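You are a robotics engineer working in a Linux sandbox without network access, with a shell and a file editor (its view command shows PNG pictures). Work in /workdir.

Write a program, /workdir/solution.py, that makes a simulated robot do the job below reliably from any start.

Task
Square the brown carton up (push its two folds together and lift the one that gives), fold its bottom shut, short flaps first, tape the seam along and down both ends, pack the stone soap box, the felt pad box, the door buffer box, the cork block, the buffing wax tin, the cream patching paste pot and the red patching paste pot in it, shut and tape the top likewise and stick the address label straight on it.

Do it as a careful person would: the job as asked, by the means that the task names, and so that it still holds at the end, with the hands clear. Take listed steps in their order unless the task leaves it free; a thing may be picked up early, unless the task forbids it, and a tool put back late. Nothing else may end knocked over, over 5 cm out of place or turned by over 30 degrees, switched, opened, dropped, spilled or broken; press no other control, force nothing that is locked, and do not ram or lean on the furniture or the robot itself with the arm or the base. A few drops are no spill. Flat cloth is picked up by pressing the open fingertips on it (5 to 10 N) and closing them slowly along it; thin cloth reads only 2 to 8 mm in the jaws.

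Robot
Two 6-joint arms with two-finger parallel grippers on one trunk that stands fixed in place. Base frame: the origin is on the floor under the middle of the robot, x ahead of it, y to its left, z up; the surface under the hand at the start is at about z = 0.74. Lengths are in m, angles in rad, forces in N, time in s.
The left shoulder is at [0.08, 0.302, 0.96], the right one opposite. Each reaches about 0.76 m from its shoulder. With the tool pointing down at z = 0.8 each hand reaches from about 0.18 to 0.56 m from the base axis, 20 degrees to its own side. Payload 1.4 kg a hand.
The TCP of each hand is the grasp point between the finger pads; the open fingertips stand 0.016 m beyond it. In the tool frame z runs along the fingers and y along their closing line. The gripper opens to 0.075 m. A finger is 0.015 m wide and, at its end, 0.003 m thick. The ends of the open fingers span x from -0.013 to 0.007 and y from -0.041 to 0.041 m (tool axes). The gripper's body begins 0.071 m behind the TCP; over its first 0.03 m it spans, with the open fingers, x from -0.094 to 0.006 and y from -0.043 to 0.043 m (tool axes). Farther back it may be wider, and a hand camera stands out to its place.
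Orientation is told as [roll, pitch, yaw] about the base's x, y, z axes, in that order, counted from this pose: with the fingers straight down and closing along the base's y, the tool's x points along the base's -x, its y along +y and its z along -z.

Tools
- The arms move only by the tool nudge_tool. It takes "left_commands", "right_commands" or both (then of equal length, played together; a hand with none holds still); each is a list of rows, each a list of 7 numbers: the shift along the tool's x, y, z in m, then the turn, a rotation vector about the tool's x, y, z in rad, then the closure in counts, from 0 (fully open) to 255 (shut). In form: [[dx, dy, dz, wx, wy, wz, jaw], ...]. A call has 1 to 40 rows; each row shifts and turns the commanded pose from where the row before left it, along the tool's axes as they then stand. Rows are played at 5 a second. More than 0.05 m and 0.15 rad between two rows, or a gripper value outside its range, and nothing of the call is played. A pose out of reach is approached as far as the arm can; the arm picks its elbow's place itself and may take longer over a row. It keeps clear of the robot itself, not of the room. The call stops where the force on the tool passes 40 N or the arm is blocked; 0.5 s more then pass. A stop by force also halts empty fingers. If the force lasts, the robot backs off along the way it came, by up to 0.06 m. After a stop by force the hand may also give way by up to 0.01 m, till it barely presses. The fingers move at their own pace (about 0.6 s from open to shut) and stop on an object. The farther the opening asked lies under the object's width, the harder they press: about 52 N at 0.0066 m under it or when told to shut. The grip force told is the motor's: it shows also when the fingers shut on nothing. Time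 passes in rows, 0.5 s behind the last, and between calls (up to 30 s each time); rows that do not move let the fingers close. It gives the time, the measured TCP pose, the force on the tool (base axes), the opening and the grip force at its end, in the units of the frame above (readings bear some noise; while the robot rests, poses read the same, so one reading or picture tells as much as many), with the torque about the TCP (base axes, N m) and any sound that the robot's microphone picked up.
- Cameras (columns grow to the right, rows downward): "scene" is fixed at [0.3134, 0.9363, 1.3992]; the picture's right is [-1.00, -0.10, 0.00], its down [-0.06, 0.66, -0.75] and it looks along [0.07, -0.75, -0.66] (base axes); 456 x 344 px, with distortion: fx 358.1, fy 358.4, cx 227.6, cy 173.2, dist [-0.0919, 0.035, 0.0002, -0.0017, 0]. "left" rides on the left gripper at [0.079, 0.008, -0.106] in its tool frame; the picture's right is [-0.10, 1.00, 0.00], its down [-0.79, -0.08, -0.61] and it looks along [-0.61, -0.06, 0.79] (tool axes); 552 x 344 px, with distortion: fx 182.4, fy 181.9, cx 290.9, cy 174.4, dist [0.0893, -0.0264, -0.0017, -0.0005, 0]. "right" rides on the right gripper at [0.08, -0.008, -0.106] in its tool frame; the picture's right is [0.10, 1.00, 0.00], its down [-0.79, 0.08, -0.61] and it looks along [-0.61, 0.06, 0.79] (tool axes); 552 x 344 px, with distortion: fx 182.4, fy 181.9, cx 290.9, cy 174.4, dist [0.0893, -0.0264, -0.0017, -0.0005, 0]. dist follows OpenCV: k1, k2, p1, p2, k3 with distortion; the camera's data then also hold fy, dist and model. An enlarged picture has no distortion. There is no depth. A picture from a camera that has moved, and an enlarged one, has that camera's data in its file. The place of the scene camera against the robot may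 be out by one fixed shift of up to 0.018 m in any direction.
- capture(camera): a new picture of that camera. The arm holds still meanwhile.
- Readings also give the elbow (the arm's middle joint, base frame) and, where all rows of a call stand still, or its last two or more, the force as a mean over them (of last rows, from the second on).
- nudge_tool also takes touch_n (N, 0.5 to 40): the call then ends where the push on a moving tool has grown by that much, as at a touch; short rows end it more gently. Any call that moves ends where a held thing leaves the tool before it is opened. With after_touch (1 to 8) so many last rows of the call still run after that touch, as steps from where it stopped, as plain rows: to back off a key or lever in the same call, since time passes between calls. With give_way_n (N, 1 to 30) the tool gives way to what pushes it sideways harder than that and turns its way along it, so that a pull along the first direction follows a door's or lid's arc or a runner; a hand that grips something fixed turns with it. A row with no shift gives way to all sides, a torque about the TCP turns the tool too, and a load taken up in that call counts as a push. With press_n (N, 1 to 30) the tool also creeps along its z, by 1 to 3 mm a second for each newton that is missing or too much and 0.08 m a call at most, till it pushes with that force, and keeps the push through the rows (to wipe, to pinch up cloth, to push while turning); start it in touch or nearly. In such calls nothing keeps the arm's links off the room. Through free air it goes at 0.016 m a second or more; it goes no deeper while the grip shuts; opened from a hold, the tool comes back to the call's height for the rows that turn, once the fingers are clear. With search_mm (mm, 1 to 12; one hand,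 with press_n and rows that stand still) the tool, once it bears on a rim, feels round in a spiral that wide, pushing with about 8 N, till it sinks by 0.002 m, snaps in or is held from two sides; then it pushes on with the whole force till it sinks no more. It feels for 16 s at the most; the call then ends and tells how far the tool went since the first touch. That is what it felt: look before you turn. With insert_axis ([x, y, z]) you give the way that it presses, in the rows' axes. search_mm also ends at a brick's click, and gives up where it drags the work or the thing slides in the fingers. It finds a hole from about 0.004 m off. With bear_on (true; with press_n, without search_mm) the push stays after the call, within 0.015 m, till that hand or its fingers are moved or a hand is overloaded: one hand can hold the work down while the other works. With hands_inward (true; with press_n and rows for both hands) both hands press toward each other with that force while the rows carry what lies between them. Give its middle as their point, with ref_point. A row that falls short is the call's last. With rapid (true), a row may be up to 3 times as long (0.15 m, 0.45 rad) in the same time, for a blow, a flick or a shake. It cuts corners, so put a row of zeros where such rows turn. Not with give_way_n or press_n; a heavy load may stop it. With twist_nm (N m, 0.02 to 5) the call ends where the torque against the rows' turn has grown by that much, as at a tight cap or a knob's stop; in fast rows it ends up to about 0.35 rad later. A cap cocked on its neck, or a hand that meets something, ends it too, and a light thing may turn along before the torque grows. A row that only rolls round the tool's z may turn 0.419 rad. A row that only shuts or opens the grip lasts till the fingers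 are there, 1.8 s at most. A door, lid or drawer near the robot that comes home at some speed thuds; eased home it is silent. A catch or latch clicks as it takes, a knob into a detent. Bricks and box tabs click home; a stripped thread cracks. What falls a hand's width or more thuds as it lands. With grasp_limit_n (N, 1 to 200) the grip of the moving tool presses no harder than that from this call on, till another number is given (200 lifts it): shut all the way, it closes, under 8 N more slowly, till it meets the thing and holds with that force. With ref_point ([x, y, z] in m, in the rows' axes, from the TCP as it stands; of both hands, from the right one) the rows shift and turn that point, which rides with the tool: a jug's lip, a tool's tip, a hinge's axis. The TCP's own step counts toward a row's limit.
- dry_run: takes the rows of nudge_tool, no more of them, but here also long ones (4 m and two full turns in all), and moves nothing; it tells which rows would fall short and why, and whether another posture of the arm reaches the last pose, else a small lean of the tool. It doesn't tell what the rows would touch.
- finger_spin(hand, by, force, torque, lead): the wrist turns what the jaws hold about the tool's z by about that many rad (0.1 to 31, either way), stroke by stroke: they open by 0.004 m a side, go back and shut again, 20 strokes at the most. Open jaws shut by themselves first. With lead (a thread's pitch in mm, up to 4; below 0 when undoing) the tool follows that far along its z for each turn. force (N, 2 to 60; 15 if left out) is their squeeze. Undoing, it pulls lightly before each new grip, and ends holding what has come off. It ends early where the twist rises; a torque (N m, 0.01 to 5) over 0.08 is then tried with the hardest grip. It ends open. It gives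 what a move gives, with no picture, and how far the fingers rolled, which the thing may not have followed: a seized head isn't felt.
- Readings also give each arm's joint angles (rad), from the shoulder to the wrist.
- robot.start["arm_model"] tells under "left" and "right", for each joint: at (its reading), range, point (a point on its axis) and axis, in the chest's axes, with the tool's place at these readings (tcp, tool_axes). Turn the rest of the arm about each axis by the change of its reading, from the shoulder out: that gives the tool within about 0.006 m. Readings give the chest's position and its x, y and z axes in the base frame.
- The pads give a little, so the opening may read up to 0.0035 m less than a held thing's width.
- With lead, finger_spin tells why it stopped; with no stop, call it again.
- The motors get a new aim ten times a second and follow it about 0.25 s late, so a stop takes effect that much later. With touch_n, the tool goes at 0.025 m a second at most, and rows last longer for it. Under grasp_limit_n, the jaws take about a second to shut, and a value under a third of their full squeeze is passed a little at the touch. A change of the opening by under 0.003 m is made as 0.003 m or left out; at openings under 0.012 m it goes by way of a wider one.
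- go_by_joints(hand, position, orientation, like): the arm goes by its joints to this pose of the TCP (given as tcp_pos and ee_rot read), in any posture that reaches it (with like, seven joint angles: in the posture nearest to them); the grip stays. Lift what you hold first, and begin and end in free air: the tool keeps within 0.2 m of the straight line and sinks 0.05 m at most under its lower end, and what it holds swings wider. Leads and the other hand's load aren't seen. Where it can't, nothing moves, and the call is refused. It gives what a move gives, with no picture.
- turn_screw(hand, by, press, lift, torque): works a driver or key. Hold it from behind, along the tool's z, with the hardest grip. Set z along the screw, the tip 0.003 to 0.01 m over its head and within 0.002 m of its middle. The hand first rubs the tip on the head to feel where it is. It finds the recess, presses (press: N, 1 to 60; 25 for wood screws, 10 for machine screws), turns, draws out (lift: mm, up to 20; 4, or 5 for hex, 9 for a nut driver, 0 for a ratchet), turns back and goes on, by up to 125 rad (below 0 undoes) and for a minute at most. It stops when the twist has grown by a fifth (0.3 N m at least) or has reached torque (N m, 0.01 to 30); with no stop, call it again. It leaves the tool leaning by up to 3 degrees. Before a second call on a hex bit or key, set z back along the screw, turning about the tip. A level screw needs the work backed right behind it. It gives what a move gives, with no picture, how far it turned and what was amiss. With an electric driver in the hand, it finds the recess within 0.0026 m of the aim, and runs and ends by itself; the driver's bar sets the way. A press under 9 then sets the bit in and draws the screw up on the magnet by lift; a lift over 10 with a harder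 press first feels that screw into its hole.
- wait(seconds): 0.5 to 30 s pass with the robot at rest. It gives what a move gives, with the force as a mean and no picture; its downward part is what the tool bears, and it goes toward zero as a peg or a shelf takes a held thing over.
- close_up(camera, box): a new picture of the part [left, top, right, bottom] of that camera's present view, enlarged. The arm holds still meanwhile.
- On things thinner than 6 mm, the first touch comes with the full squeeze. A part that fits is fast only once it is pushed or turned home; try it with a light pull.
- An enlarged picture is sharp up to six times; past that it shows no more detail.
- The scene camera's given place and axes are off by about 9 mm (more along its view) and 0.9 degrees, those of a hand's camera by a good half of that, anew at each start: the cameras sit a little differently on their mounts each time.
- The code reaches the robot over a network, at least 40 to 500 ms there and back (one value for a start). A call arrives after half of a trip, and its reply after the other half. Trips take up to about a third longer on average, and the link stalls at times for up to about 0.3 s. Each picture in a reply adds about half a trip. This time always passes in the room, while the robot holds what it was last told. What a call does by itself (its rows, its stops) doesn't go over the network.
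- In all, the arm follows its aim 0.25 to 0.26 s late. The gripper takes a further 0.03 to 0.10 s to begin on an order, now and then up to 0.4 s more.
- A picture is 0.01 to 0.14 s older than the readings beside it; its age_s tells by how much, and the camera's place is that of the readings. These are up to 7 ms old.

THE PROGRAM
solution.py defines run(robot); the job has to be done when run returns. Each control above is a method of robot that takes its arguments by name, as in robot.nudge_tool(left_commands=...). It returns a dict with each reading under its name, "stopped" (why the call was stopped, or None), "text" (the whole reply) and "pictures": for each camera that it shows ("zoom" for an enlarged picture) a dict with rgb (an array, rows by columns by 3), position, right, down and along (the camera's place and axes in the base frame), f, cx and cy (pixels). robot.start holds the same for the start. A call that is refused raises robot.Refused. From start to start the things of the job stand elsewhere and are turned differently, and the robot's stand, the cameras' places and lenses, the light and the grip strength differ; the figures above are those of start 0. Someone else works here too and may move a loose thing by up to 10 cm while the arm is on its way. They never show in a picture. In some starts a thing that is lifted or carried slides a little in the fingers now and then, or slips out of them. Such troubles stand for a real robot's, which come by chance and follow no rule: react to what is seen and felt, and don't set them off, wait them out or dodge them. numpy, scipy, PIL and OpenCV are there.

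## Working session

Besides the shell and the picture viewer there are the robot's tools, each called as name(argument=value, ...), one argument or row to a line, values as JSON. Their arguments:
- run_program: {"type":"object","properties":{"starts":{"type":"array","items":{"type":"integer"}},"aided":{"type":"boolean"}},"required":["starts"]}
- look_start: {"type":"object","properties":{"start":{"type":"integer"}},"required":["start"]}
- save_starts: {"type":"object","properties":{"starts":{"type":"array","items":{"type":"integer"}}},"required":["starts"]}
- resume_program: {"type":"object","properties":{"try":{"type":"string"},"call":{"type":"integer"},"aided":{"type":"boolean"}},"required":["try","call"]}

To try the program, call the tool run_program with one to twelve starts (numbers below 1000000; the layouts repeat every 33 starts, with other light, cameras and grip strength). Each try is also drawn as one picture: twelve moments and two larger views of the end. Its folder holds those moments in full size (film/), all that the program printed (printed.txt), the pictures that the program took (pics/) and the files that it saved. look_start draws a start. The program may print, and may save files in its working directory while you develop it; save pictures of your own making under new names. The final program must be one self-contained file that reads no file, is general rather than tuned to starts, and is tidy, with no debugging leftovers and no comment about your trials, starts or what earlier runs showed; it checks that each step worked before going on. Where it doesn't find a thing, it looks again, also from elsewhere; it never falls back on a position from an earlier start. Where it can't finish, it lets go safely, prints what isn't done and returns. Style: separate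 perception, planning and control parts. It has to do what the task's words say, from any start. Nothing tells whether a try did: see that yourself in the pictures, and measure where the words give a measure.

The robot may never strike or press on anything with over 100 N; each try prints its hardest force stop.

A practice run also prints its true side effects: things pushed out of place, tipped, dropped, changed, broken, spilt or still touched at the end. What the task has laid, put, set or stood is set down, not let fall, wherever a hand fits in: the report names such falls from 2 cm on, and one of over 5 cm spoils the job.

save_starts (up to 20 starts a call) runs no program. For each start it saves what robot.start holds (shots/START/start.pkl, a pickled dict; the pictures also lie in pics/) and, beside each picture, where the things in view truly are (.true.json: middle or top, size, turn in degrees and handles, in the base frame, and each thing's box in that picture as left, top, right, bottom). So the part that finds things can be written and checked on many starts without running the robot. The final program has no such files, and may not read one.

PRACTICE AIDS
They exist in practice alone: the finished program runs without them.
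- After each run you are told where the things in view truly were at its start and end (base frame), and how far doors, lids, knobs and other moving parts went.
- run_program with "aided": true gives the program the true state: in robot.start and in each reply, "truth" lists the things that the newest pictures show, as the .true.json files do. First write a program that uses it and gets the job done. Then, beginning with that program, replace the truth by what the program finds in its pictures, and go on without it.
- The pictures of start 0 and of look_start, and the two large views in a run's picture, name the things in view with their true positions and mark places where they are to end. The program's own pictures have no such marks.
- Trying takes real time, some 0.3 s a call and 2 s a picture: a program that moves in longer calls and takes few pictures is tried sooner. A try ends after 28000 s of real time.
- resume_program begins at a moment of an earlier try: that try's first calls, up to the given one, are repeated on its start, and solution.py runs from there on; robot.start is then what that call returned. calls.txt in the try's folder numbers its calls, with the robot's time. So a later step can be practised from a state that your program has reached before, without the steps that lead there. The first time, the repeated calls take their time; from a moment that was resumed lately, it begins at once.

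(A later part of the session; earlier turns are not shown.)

View /workdir/tmp/m.png

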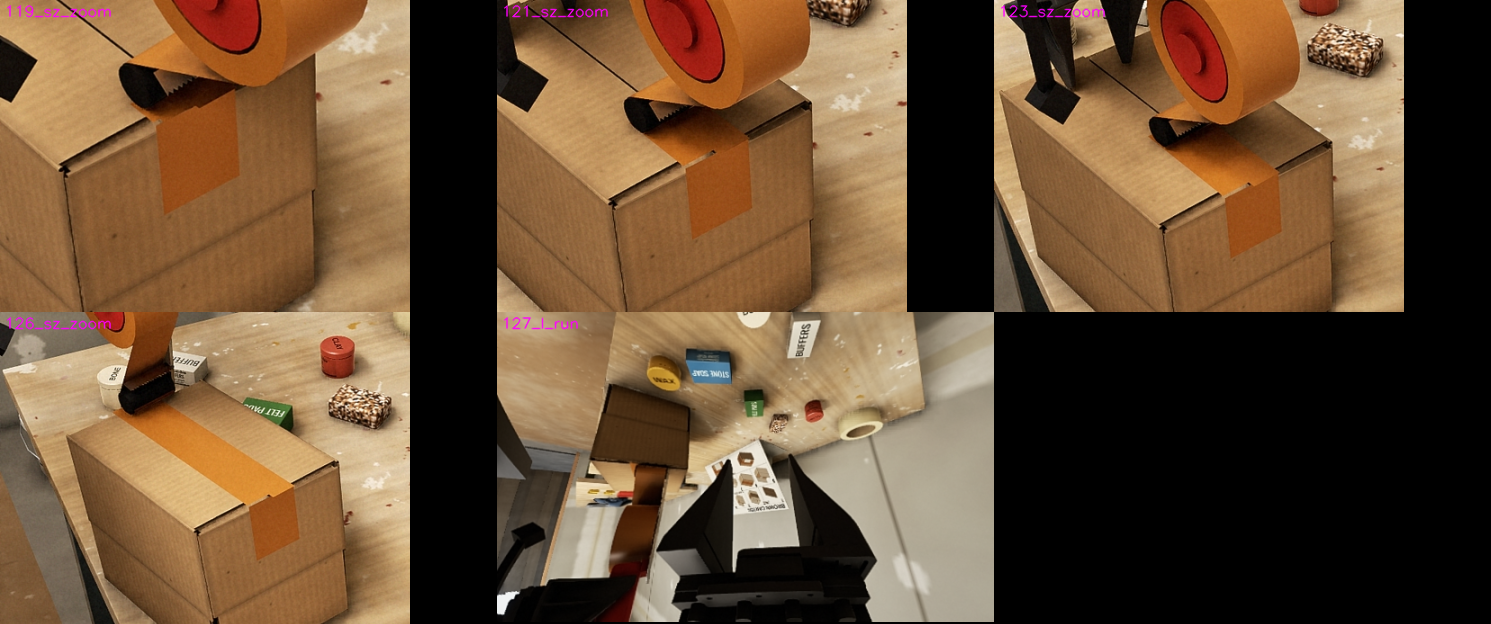

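```bash
cd /workdir; ls; wc -l src/* dev/*.py; cat src/00_head.py src/10_geometry.py src/15_things.py
```

```text
dev
pics
runs
shots
solution.py
src
start0
tmp
    16 src/00_head.py
   199 src/10_geometry.py
    49 src/15_things.py
   261 src/20_control.py
   197 src/30_calibration.py
     5 src/40_eyes.py
   198 src/50_planning.py
   183 src/60_job.py
     4 dev/build.py
    22 dev/cal2.py
    23 dev/cal3.py
    44 dev/cal4.py
    30 dev/cal5.py
    10 dev/cal6.py
    60 dev/calib_fit.py
    48 dev/calib_study.py
    36 dev/cam0.py
    66 dev/ctl0.py
   259 dev/ctl1.py
    88 dev/dbg.py
    33 dev/gen_cal.py
    35 dev/gen_cal2.py
  1108 dev/job.py
    89 dev/kin.py
    13 dev/kp_fit.py
    21 dev/lay.py
    20 dev/layouts.py
    18 dev/mos.py
    17 dev/ov.py
     9 dev/s_roll.py
    25 dev/search_gun.py
    28 dev/servo_fit.py
    11 dev/t1.py
     4 dev/t2.py
    25 dev/t3.py
    14 dev/t4.py
    20 dev/t5.py
    10 dev/t6.py
    36 dev/t7.py
  3334 total
"""Square a flat carton up, shut and tape its bottom, pack it, shut and tape its top and label it.

The file has five parts:
  geometry    small helpers, the arm's kinematics and the sizes of the things
  control     moving the two soft arms to true poses, and taking pictures
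  perception  calibrating the arms on the bench's grain and finding the things in pictures
  planning    hand poses for each step and free places on the bench
  the job     the steps in their order, each checked before the next
"""
import itertools

import cv2
import numpy as np
from scipy.spatial.distance import cdist
from scipy.spatial.transform import Rotation

# ======================================================================================================================
# Geometry
# ======================================================================================================================

X, Y, Z = np.eye(3)
ZERO = np.zeros(3)
HANDS = ('left', 'right')
SIDE = {'left': 1.0, 'right': -1.0}
BENCH = 0.74

# The arm: joint ranges, link lengths, and the TCP as seen from the wrist's centre (tool axes).
LIMITS = np.array([[-2.583, 3.019], [-1.535, 2.059], [0.035, 3.054], [-1.535, 1.535], [0.035, 3.106], [-2.059, 2.059]])
UPPER, FORE, FORE_RISE, WRIST = 0.264, float(np.hypot(0.245, 0.06)), float(np.arctan2(0.06, 0.245)), 0.074
HAND = np.array([0.044, 0.0, 0.1663])
TIP = np.array([0.0, 0.0, 0.016])
FINGER_END = np.array([0.0065, 0.003, 0.0])      # half the size of the shut fingers' end
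OPEN = 0.075
DOWN = np.diag([-1.0, 1.0, -1.0])


def rad(degrees):
    return np.radians(degrees)


def sind(degrees):
    return np.sin(np.radians(degrees))


def cosd(degrees):
    return np.cos(np.radians(degrees))


def tand(degrees):
    return np.tan(np.radians(degrees))


def wrap(degrees, period=360.0):
    return (degrees + period / 2) % period - period / 2


def norm(v):
    return float(np.linalg.norm(v))


def unit(v):
    v = np.asarray(v, float)
    return v / np.linalg.norm(v)


def cross(a, b):
    return np.array([a[1] * b[2] - a[2] * b[1], a[2] * b[0] - a[0] * b[2], a[0] * b[1] - a[1] * b[0]])


def about_x(angle):
    c, s = np.cos(angle), np.sin(angle)
    return np.array([[1, 0, 0], [0, c, -s], [0, s, c]])


def about_y(angle):
    c, s = np.cos(angle), np.sin(angle)
    return np.array([[c, 0, s], [0, 1, 0], [-s, 0, c]])


def about_z(angle):
    c, s = np.cos(angle), np.sin(angle)
    return np.array([[c, -s, 0], [s, c, 0], [0, 0, 1]])


def turned(vector):
    return Rotation.from_rotvec(vector).as_matrix()


def rotvec(matrix):
    return Rotation.from_matrix(matrix).as_rotvec()


def angle_between(a, b):
    return float(np.arccos(np.clip(((a * b).sum() - 1) / 2, -1, 1)))


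def heading(degrees):
    return np.array([cosd(degrees), sind(degrees), 0.0])


def bearing(v):
    return float(np.degrees(np.arctan2(v[1], v[0])))


def at_height(point, z):
    return np.array([point[0], point[1], z])


def facing(yaw=0.0, pitch=0.0, roll=0.0, spin=0.0):
    """Tool axes from degrees: fingers down, then pitched along the heading yaw and rolled to its left."""
    return about_z(rad(yaw)) @ about_y(-rad(pitch)) @ about_x(rad(roll)) @ about_z(rad(spin)) @ DOWN


def pointing(along, camera_side):
    """Tool axes with the fingers along one direction and the camera as near to another as can be."""
    z = unit(along)
    x = unit(camera_side - z * (z @ camera_side))
    return np.column_stack([x, cross(z, x), z])


def with_point(point, axes, local=TIP):
    """The tool pose that puts a point of the tool (by default the fingertips' middle) on a point of the room."""
    return np.asarray(point, float) - axes @ local, axes


def shifted(pose, by):
    return pose[0] + by, pose[1]


def between(a, b, part):
    return a[0] + (b[0] - a[0]) * part, turned(rotvec(b[1] @ a[1].T) * part) @ a[1]


def shoulder_of(hand):
    return np.array([0.06, 0.3 * SIDE[hand], 0.96])


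def chain(hand, q):
    """The pivots and axes of the six joints, and the tool pose."""
    s = SIDE[hand]
    base = about_z(-s * q[0])
    shoulder = shoulder_of(hand) + base[:, 0] * 0.02
    elbow = shoulder + (base @ about_y(q[1]))[:, 2] * UPPER
    wrist = elbow + base @ about_y(q[1] + q[2] - np.pi / 2) @ [0.245, 0, 0.06]
    pitched = base @ about_y(q[1] + q[2] + q[3] - np.pi / 2)
    centre = wrist + pitched[:, 0] * WRIST
    swung = pitched @ about_z(s * (q[4] - np.pi / 2))
    axes = swung @ about_x(-s * q[5]) @ np.array([[0, 0, 1.0], [0, 1, 0], [-1, 0, 0]])
    pivots = np.array([shoulder_of(hand), shoulder, elbow, wrist, centre, centre])
    joint_axes = np.array([-s * Z, base[:, 1], base[:, 1], base[:, 1], s * pitched[:, 2], -s * swung[:, 0]])
    return pivots, joint_axes, (centre + axes @ HAND, axes)


def solve_arm(hand, pose):
    """Elbow-up joint angles for a tool pose, and their least margin to a limit (below zero: out of reach)."""
    s = SIDE[hand]
    centre = pose[0] - pose[1] @ HAND - shoulder_of(hand)
    yaw = np.arctan2(centre[1], centre[0])
    local = about_z(-yaw) @ pose[1]
    swing = np.arcsin(np.clip(local[1, 2], -1, 1))
    pitch = np.arctan2(-local[2, 2], local[0, 2])
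    if pitch < -np.pi / 2:
        pitch += 2 * np.pi
    rest = (about_y(pitch) @ about_z(swing)).T @ local
    out = np.hypot(centre[0], centre[1]) - 0.02 - WRIST * np.cos(pitch)
    up = centre[2] + WRIST * np.sin(pitch)
    slack = UPPER + FORE - np.hypot(out, up)
    span = np.clip(np.hypot(out, up), 0.03, UPPER + FORE - 1e-6)
    lift = np.arctan2(out, up) - np.arccos((UPPER ** 2 + span ** 2 - FORE ** 2) / (2 * UPPER * span))
    bend = np.pi - np.arccos((UPPER ** 2 + FORE ** 2 - span ** 2) / (2 * UPPER * FORE)) + FORE_RISE
    q = np.array([-s * yaw, lift, bend, pitch - lift - bend + np.pi / 2, np.pi / 2 + s * swing,
                  -s * np.arctan2(rest[2, 1], rest[1, 1])])
    return q, float(min(np.min(q - LIMITS[:, 0]), np.min(LIMITS[:, 1] - q), slack * 10))


def reach_margin(hand, pose):
    return solve_arm(hand, pose)[1]


def joint_torques(hand, q, loads=()):
    """The moment about each joint of the arm's own weight, and that of forces [(force, tool point)] it exerts."""
    pivots, joint_axes, (tcp, axes) = chain(hand, q)
    masses = [(1, 1.47, (pivots[1] + pivots[2]) / 2), (2, 0.98, (pivots[2] + pivots[3]) / 2),
              (3, 0.47, (pivots[3] + pivots[4]) / 2), (4, 0.4, pivots[4] + axes[:, 2] * 0.02),
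              (5, 0.7, pivots[4] + axes @ [0.01, 0, 0.09])]
    weight = np.zeros(6)
    for j in range(1, 6):
        lever = sum(mass * (middle - pivots[j]) for link, mass, middle in masses if link >= j)
        weight[j] = 9.81 * (lever[0] * joint_axes[j][1] - lever[1] * joint_axes[j][0])
    exerted = np.zeros(6)
    for force, point in loads:
        exerted += np.cross(joint_axes, tcp + axes @ point - pivots) @ force
    return weight, exerted


def hand_hull(opening):
    """Balls (tool point, radius) that cover the fingers, the gripper's body and the camera."""
    balls = [(0.088, 0, -0.124, 0.02), (0.045, 0, -0.11, 0.01), (-0.045, 0, -0.125, 0.042), (-0.09, 0, -0.12, 0.028)]
    half = opening / 2
    for side in (-1, 1):
        balls += [(0, side * (half + 0.002), 0.011, 0.005), (-0.008, side * (half + 0.004), -0.012, 0.01),
                  (-0.03, side * (half + 0.004), -0.025, 0.01), (-0.008, side * (half + 0.01), -0.045, 0.014),
                  (-0.05, side * (half + 0.01), -0.047, 0.014), (-0.078, side * (half + 0.014), -0.066, 0.014),
                  (-0.008, side * (half + 0.014), -0.07, 0.014), (-0.008, side * 0.03, -0.08, 0.014),
                  (-0.082, side * 0.03, -0.08, 0.014)]
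    return np.array(balls)


def arm_balls(hand, pose, hull):
    """Middles and radii of balls that cover the hand, the wrist and the forearm."""
    pivots = chain(hand, solve_arm(hand, pose)[0])[0]
    links = [pivots[4], pivots[3], (2 * pivots[3] + pivots[2]) / 3, (pivots[3] + 2 * pivots[2]) / 3]
    return np.vstack([pose[0] + hull[:, :3] @ pose[1].T, links]), np.append(hull[:, 3], [0.045] * 4)


# The carton: half the distances between its walls' middles, and its other sizes.
HALF_LENGTH, HALF_WIDTH, WALL, FLAP, CARD = 0.112, 0.0765, 0.101, 0.0755, 0.0035
END_WALL = 0.15
RIM = {'bottom': BENCH + 0.1765, 'top': BENCH + 0.1045}           # the long flaps' hinges while that end is up
SHORT_DROP = 0.004                                                # the short flaps' hinges lie that much lower
FLAT_LEFT, FLAT_RIGHT, FLAT_TOP = 0.11, -0.26, BENCH + 0.011     # the flat carton, from the middle of its lower long wall

# The tape gun lying on its side, as (left, far) from its roll's middle; far is from the handle to the roll.
HANDLE_LEFT, HANDLE_HEIGHT, GUN_HEIGHT = -0.027, BENCH + 0.025, BENCH + 0.029
CARRY_GRIP, WORK_GRIP = -0.10, -0.085
ROLLER_AT, ROLLER = (-0.060, 0.107), 0.0115
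GUN_WEIGHT = 4.0


class Place:
    """A place on the bench with a heading: far is along it, left is across it."""

    def __init__(self, centre, yaw):
        self.centre, self.yaw = at_height(centre, BENCH), float(yaw)
        self.far, self.left = heading(yaw), heading(yaw + 90)

    def at(self, left=0.0, far=0.0, z=BENCH):
        return at_height(self.centre + self.left * left + self.far * far, z)

    def toward(self, other, part):
        return Place(self.centre + (other.centre - self.centre) * part, self.yaw + wrap(other.yaw - self.yaw) * part)


class Block:
    """An upright box on the bench that the arms keep clear of."""

    def __init__(self, place, half_left, half_far, top):
        self.place, self.half, self.top = place, np.array([half_left, half_far]), top

    def distances(self, points):
        offsets = points - self.place.centre
        level = np.abs(np.stack([offsets @ self.place.left, offsets @ self.place.far], -1)) - self.half
        beyond = np.concatenate([level, points[..., 2:] - self.top], -1)
        return np.linalg.norm(np.maximum(beyond, 0), axis=-1) + np.minimum(beyond.max(-1), 0)


def lying_block(place):
    return Block(place, HALF_LENGTH + 0.005, WALL / 2 + FLAP, BENCH + 2 * HALF_WIDTH + CARD)


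def standing_block(place, top):
    return Block(place, HALF_LENGTH + 0.004, HALF_WIDTH + 0.004, top)
```

```bash
cd /workdir; cat src/20_control.py
```

```text
# ======================================================================================================================
# Control
# ======================================================================================================================

FRICTION_LAG = rad([0.25, 0.8, 0.75, 0.6, 0.62, 0.55])      # how far each motor trails its aim
MOTOR_STIFFNESS = np.array([80, 80, 80, 10, 10, 10.0])      # N m / rad
FULL_GRIP = 200


class Trouble(Exception):
    """A step that didn't work and couldn't be put right."""


class View:
    """One picture with its camera's lens and place."""

    def __init__(self, picture, camera):
        self.camera = camera
        self.rgb = np.ascontiguousarray(picture['rgb'])
        self.position = np.array(picture['position'], float)
        u, _, v = np.linalg.svd(np.array([picture['right'], picture['down'], picture['along']], float).T)
        self.axes = u @ v
        self.lens = np.array([[picture['f'], 0, picture['cx']], [0, picture.get('fy', picture['f']), picture['cy']],
                              [0, 0, 1.0]])
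        self.distortion = np.array(picture.get('dist', np.zeros(5)), float)
        self.joints = self.loads = self.opening = self.tool = None

    def pixels(self, local):
        depth = np.maximum(local[..., 2], 1e-4)
        x, y = local[..., 0] / depth, local[..., 1] / depth
        r2 = np.minimum(x * x + y * y, 3.6)
        k1, k2, p1, p2, k3 = self.distortion
        gain = 1 + r2 * (k1 + r2 * (k2 + r2 * k3))
        u = x * gain + 2 * p1 * x * y + p2 * (r2 + 2 * x * x)
        v = y * gain + p1 * (r2 + 2 * y * y) + 2 * p2 * x * y
        return np.stack([self.lens[0, 0] * u + self.lens[0, 2], self.lens[1, 1] * v + self.lens[1, 2]], -1)

    def project(self, points):
        return self.pixels((np.asarray(points, float) - self.position) @ self.axes)

    def local_rays(self, pixels):
        pixels = np.asarray(pixels, float).reshape(-1, 1, 2)
        flat = cv2.undistortPointsIter(pixels, self.lens, self.distortion, None, None, (3, 30, 1e-8)).reshape(-1, 2)
        return np.column_stack([flat, np.ones(len(flat))])

    def on_level(self, pixels, z):
        rays = self.local_rays(pixels) @ self.axes.T
        return self.position + rays * ((z - self.position[2]) / rays[:, 2])[:, None]

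    def sample(self, points, image=None, smooth=cv2.INTER_LINEAR):
        """The picture (or an image of its size) at a 2-D array of points of the room; zero outside the view."""
        pixels = self.project(points).astype(np.float32)
        pixels[(points - self.position) @ self.axes[:, 2] < 0.01] = -10
        return cv2.remap(self.rgb if image is None else image, pixels[..., 0], pixels[..., 1], smooth)


class Arm:
    """One arm: how its readings differ from the truth, and what it was last told."""

    def __init__(self, hand, start):
        self.hand = hand
        self.offset = np.zeros(6)
        self.give = rad([0.0, 0.02, 0.17, 0.08, 0.0, 0.12])
        self.play = np.zeros(6)
        self.aim = self.read_pose(start)
        camera = View(start['pictures'][hand], hand)
        self.mount = self.aim[1].T @ (camera.position - self.aim[0]), self.aim[1].T @ camera.axes
        self.goal = self.aim
        self.lag, self.trim = np.zeros(6), np.zeros(6)
        self.opening = OPEN
        self.push, self.push_point = ZERO, TIP
        self.carried = []

    def read_pose(self, reply):
        axes = Rotation.from_euler('xyz', reply[self.hand + '_ee_rot']).as_matrix() @ DOWN
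        return np.array(reply[self.hand + '_tcp_pos'], float), axes

    def read_joints(self, reply):
        return (solve_arm(self.hand, self.read_pose(reply))[0] + np.delete(reply[self.hand + '_joint angles'], 2)) / 2

    def loads(self):
        return [(self.push, self.push_point)] + self.carried

    def bending(self, q, loads):
        """True joint angles less the read ones, and the torque that the loads ask of the motors."""
        weight, exerted = joint_torques(self.hand, q, loads)
        moment = weight - exerted
        return self.offset + self.give * moment + self.play * np.tanh(moment / 0.05), exerted

    def true_pose(self, q, loads):
        return chain(self.hand, q + self.bending(q, loads)[0])[2]

    def place_camera(self, view):
        view.tool = position, axes = self.true_pose(view.joints, view.loads)
        view.position, view.axes = position + axes @ self.mount[0], axes @ self.mount[1]

    def row_to(self, pose):
        """The nudge_tool row that brings the tool to a true pose, allowing for sag, friction and the loads."""
        q = solve_arm(self.hand, pose)[0]
        self.lag = np.clip(self.lag + (q - solve_arm(self.hand, self.goal)[0]) / 0.003, -1, 1)
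        bending, exerted = self.bending(q, self.loads())
        aim = q - bending + self.lag * FRICTION_LAG + self.trim + exerted / MOTOR_STIFFNESS
        position, axes = chain(self.hand, np.clip(aim, LIMITS[:, 0] + 0.015, LIMITS[:, 1] - 0.015))[2]
        shift, turn = self.aim[1].T @ (position - self.aim[0]), rotvec(self.aim[1].T @ axes)
        part = min(1.0, 0.0495 / (norm(shift) + 1e-9), 0.149 / (norm(turn) + 1e-9))
        shift, turn = shift * part, turn * part
        self.aim = self.aim[0] + self.aim[1] @ shift, self.aim[1] @ turned(turn)
        self.goal = pose
        return [*map(float, shift), *map(float, turn), int(np.clip(round(255 * (1 - self.opening / OPEN)), 0, 255))]


def swing_poses(hand, start, goal, step, turn):
    """Through free air: the TCP goes straight while the wrist turns the way that its joints allow."""
    first, last = solve_arm(hand, start)[0], solve_arm(hand, goal)[0]

    def at(part):
        by_joints = chain(hand, first + (last - first) * part)[2]
        straight = start[0] + (goal[0] - start[0]) * part
        for blend in (1.0, 0.66, 0.33):
            found = by_joints[0] + (straight - by_joints[0]) * blend, by_joints[1]
            if reach_margin(hand, found) > 0.04:
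                return found
        return by_joints

    marks = [start] + [at(part) for part in np.linspace(0, 1, 13)[1:-1]] + [goal]
    cost = np.cumsum([0] + [max(norm(b[0] - a[0]) / step, angle_between(a[1], b[1]) / turn, 1e-6)
                            for a, b in zip(marks, marks[1:])])
    rows = int(np.ceil(cost[-1]))
    places = np.interp(np.arange(1, rows + 1) / rows * cost[-1], cost, np.arange(len(marks)))
    lower = np.minimum(places.astype(int), len(marks) - 2)
    return [between(marks[i], marks[i + 1], place - i) for i, place in zip(lower, places)]


class Path:
    """A way for one hand, row by row; each row is (pose, opening, push)."""

    def __init__(self, arm):
        self.hand = arm.hand
        self.pose, self.opening, self.push = arm.goal, arm.opening, arm.push
        self.rows = []

    def through(self, poses, opening=None, push=None):
        """Rows at these poses, over which the push changes evenly; a new opening is asked for at once."""
        first = self.push
        self.opening = self.opening if opening is None else opening
        self.push = first if push is None else np.asarray(push, float)
        for i, pose in enumerate(poses):
            self.rows.append((pose, self.opening, first + (self.push - first) * (i + 1) / len(poses)))
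        self.pose = poses[-1]
        return self

    def line(self, pose, step=0.03, turn=0.11, rows=1, **changes):
        pose = np.asarray(pose[0], float), pose[1]
        rows = max(rows, int(np.ceil(norm(pose[0] - self.pose[0]) / step)),
                   int(np.ceil(angle_between(pose[1], self.pose[1]) / turn)))
        return self.through([between(self.pose, pose, (i + 1) / rows) for i in range(rows)], **changes)

    def by(self, shift, **options):
        return self.line(shifted(self.pose, shift), **options)

    def hold(self, rows=1, **changes):
        return self.through([self.pose] * rows, **changes)

    def swing(self, pose, step=0.04, **changes):
        return self.through(swing_poses(self.hand, self.pose, (np.asarray(pose[0], float), pose[1]), step, 0.135), **changes)


class Rig:
    """The robot, spoken to in true poses."""

    def __init__(self, robot):
        self.robot = robot
        self.reply = robot.start
        self.arms = {hand: Arm(hand, robot.start) for hand in HANDS}
        self.lenses = {camera: View(picture, camera) for camera, picture in robot.start['pictures'].items()}
        self.stop = None

    def call(self, tool, **arguments):
        reply = getattr(self.robot, tool)(**arguments)
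        if 'left_tcp_pos' in reply:
            self.reply = reply
        return reply

    def pose(self, hand):
        arm = self.arms[hand]
        return arm.true_pose(arm.read_joints(self.reply), arm.loads())

    def tip(self, hand):
        position, axes = self.pose(hand)
        return position + axes @ TIP

    def miss(self, hand):
        """Where the fingertips are, less where they are meant to be."""
        goal = self.arms[hand].goal
        return self.tip(hand) - goal[0] - goal[1] @ TIP

    def width(self, hand):
        return self.reply[hand + '_gripper_width']

    def path(self, hand):
        return Path(self.arms[hand])

    def play(self, *paths, **options):
        """Play the paths together. Returns False where they were cut short, with the reason in self.stop."""
        self.stop = None
        length = max(len(path.rows) for path in paths) + 1
        calls = int(np.ceil(length / 40))
        for rows in np.array_split(np.arange(length), calls):
            commands = {}
            for path in paths:
                arm = self.arms[path.hand]
                commands[path.hand + '_commands'] = out = []
                for i in rows:
                    pose, arm.opening, arm.push = path.rows[min(i, len(path.rows) - 1)]
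                    out.append(arm.row_to(pose))
            reply = self.call('nudge_tool', **commands, **options)
            short = [text for key, text in reply.items() if 'out of reach' in key]
            if reply['stopped'] or short:
                self.stop = reply['stopped'] or 'out of reach: ' + str(short[0])
                for path in paths:
                    self.start_afresh(path.hand)
                return False
        return True

    def start_afresh(self, hand):
        """After a call that was cut short, the robot's aim is where the hand stands."""
        arm = self.arms[hand]
        arm.aim, arm.push = arm.read_pose(self.reply), ZERO
        arm.lag, arm.trim = np.zeros(6), np.zeros(6)
        arm.goal = self.pose(hand)

    def settle(self, *hands, tolerance=0.002, tries=2):
        """In free air: correct what is left between the pose asked for and the pose read."""
        for _ in range(tries):
            off = [hand for hand in hands if norm(self.miss(hand)) > tolerance]
            if not off:
                return
            for hand in off:
                arm = self.arms[hand]
                error = solve_arm(hand, arm.goal)[0] - solve_arm(hand, self.pose(hand))[0]
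                large = np.abs(error) > 0.002
                arm.trim = arm.trim + np.where(large & (np.sign(error) * arm.lag > 0.9), 0.8 * error, 0)
                arm.lag = np.where(large, np.sign(error), arm.lag)
            self.play(*[self.path(hand).hold() for hand in off])

    def wait(self, seconds):
        self.call('wait', seconds=seconds)

    def look(self, camera, box=None):
        """A new picture, or an enlarged part [left, top, right, bottom] of the camera's view."""
        if box is None:
            view = View(self.call('capture', camera=camera)['pictures'][camera], camera)
        else:
            view = View(self.call('close_up', camera=camera, box=[int(v) for v in box])['pictures']['zoom'], camera)
        if camera in HANDS:
            arm = self.arms[camera]
            view.joints, view.loads, view.opening = arm.read_joints(self.reply), arm.loads(), self.width(camera)
            arm.place_camera(view)
        return view
```

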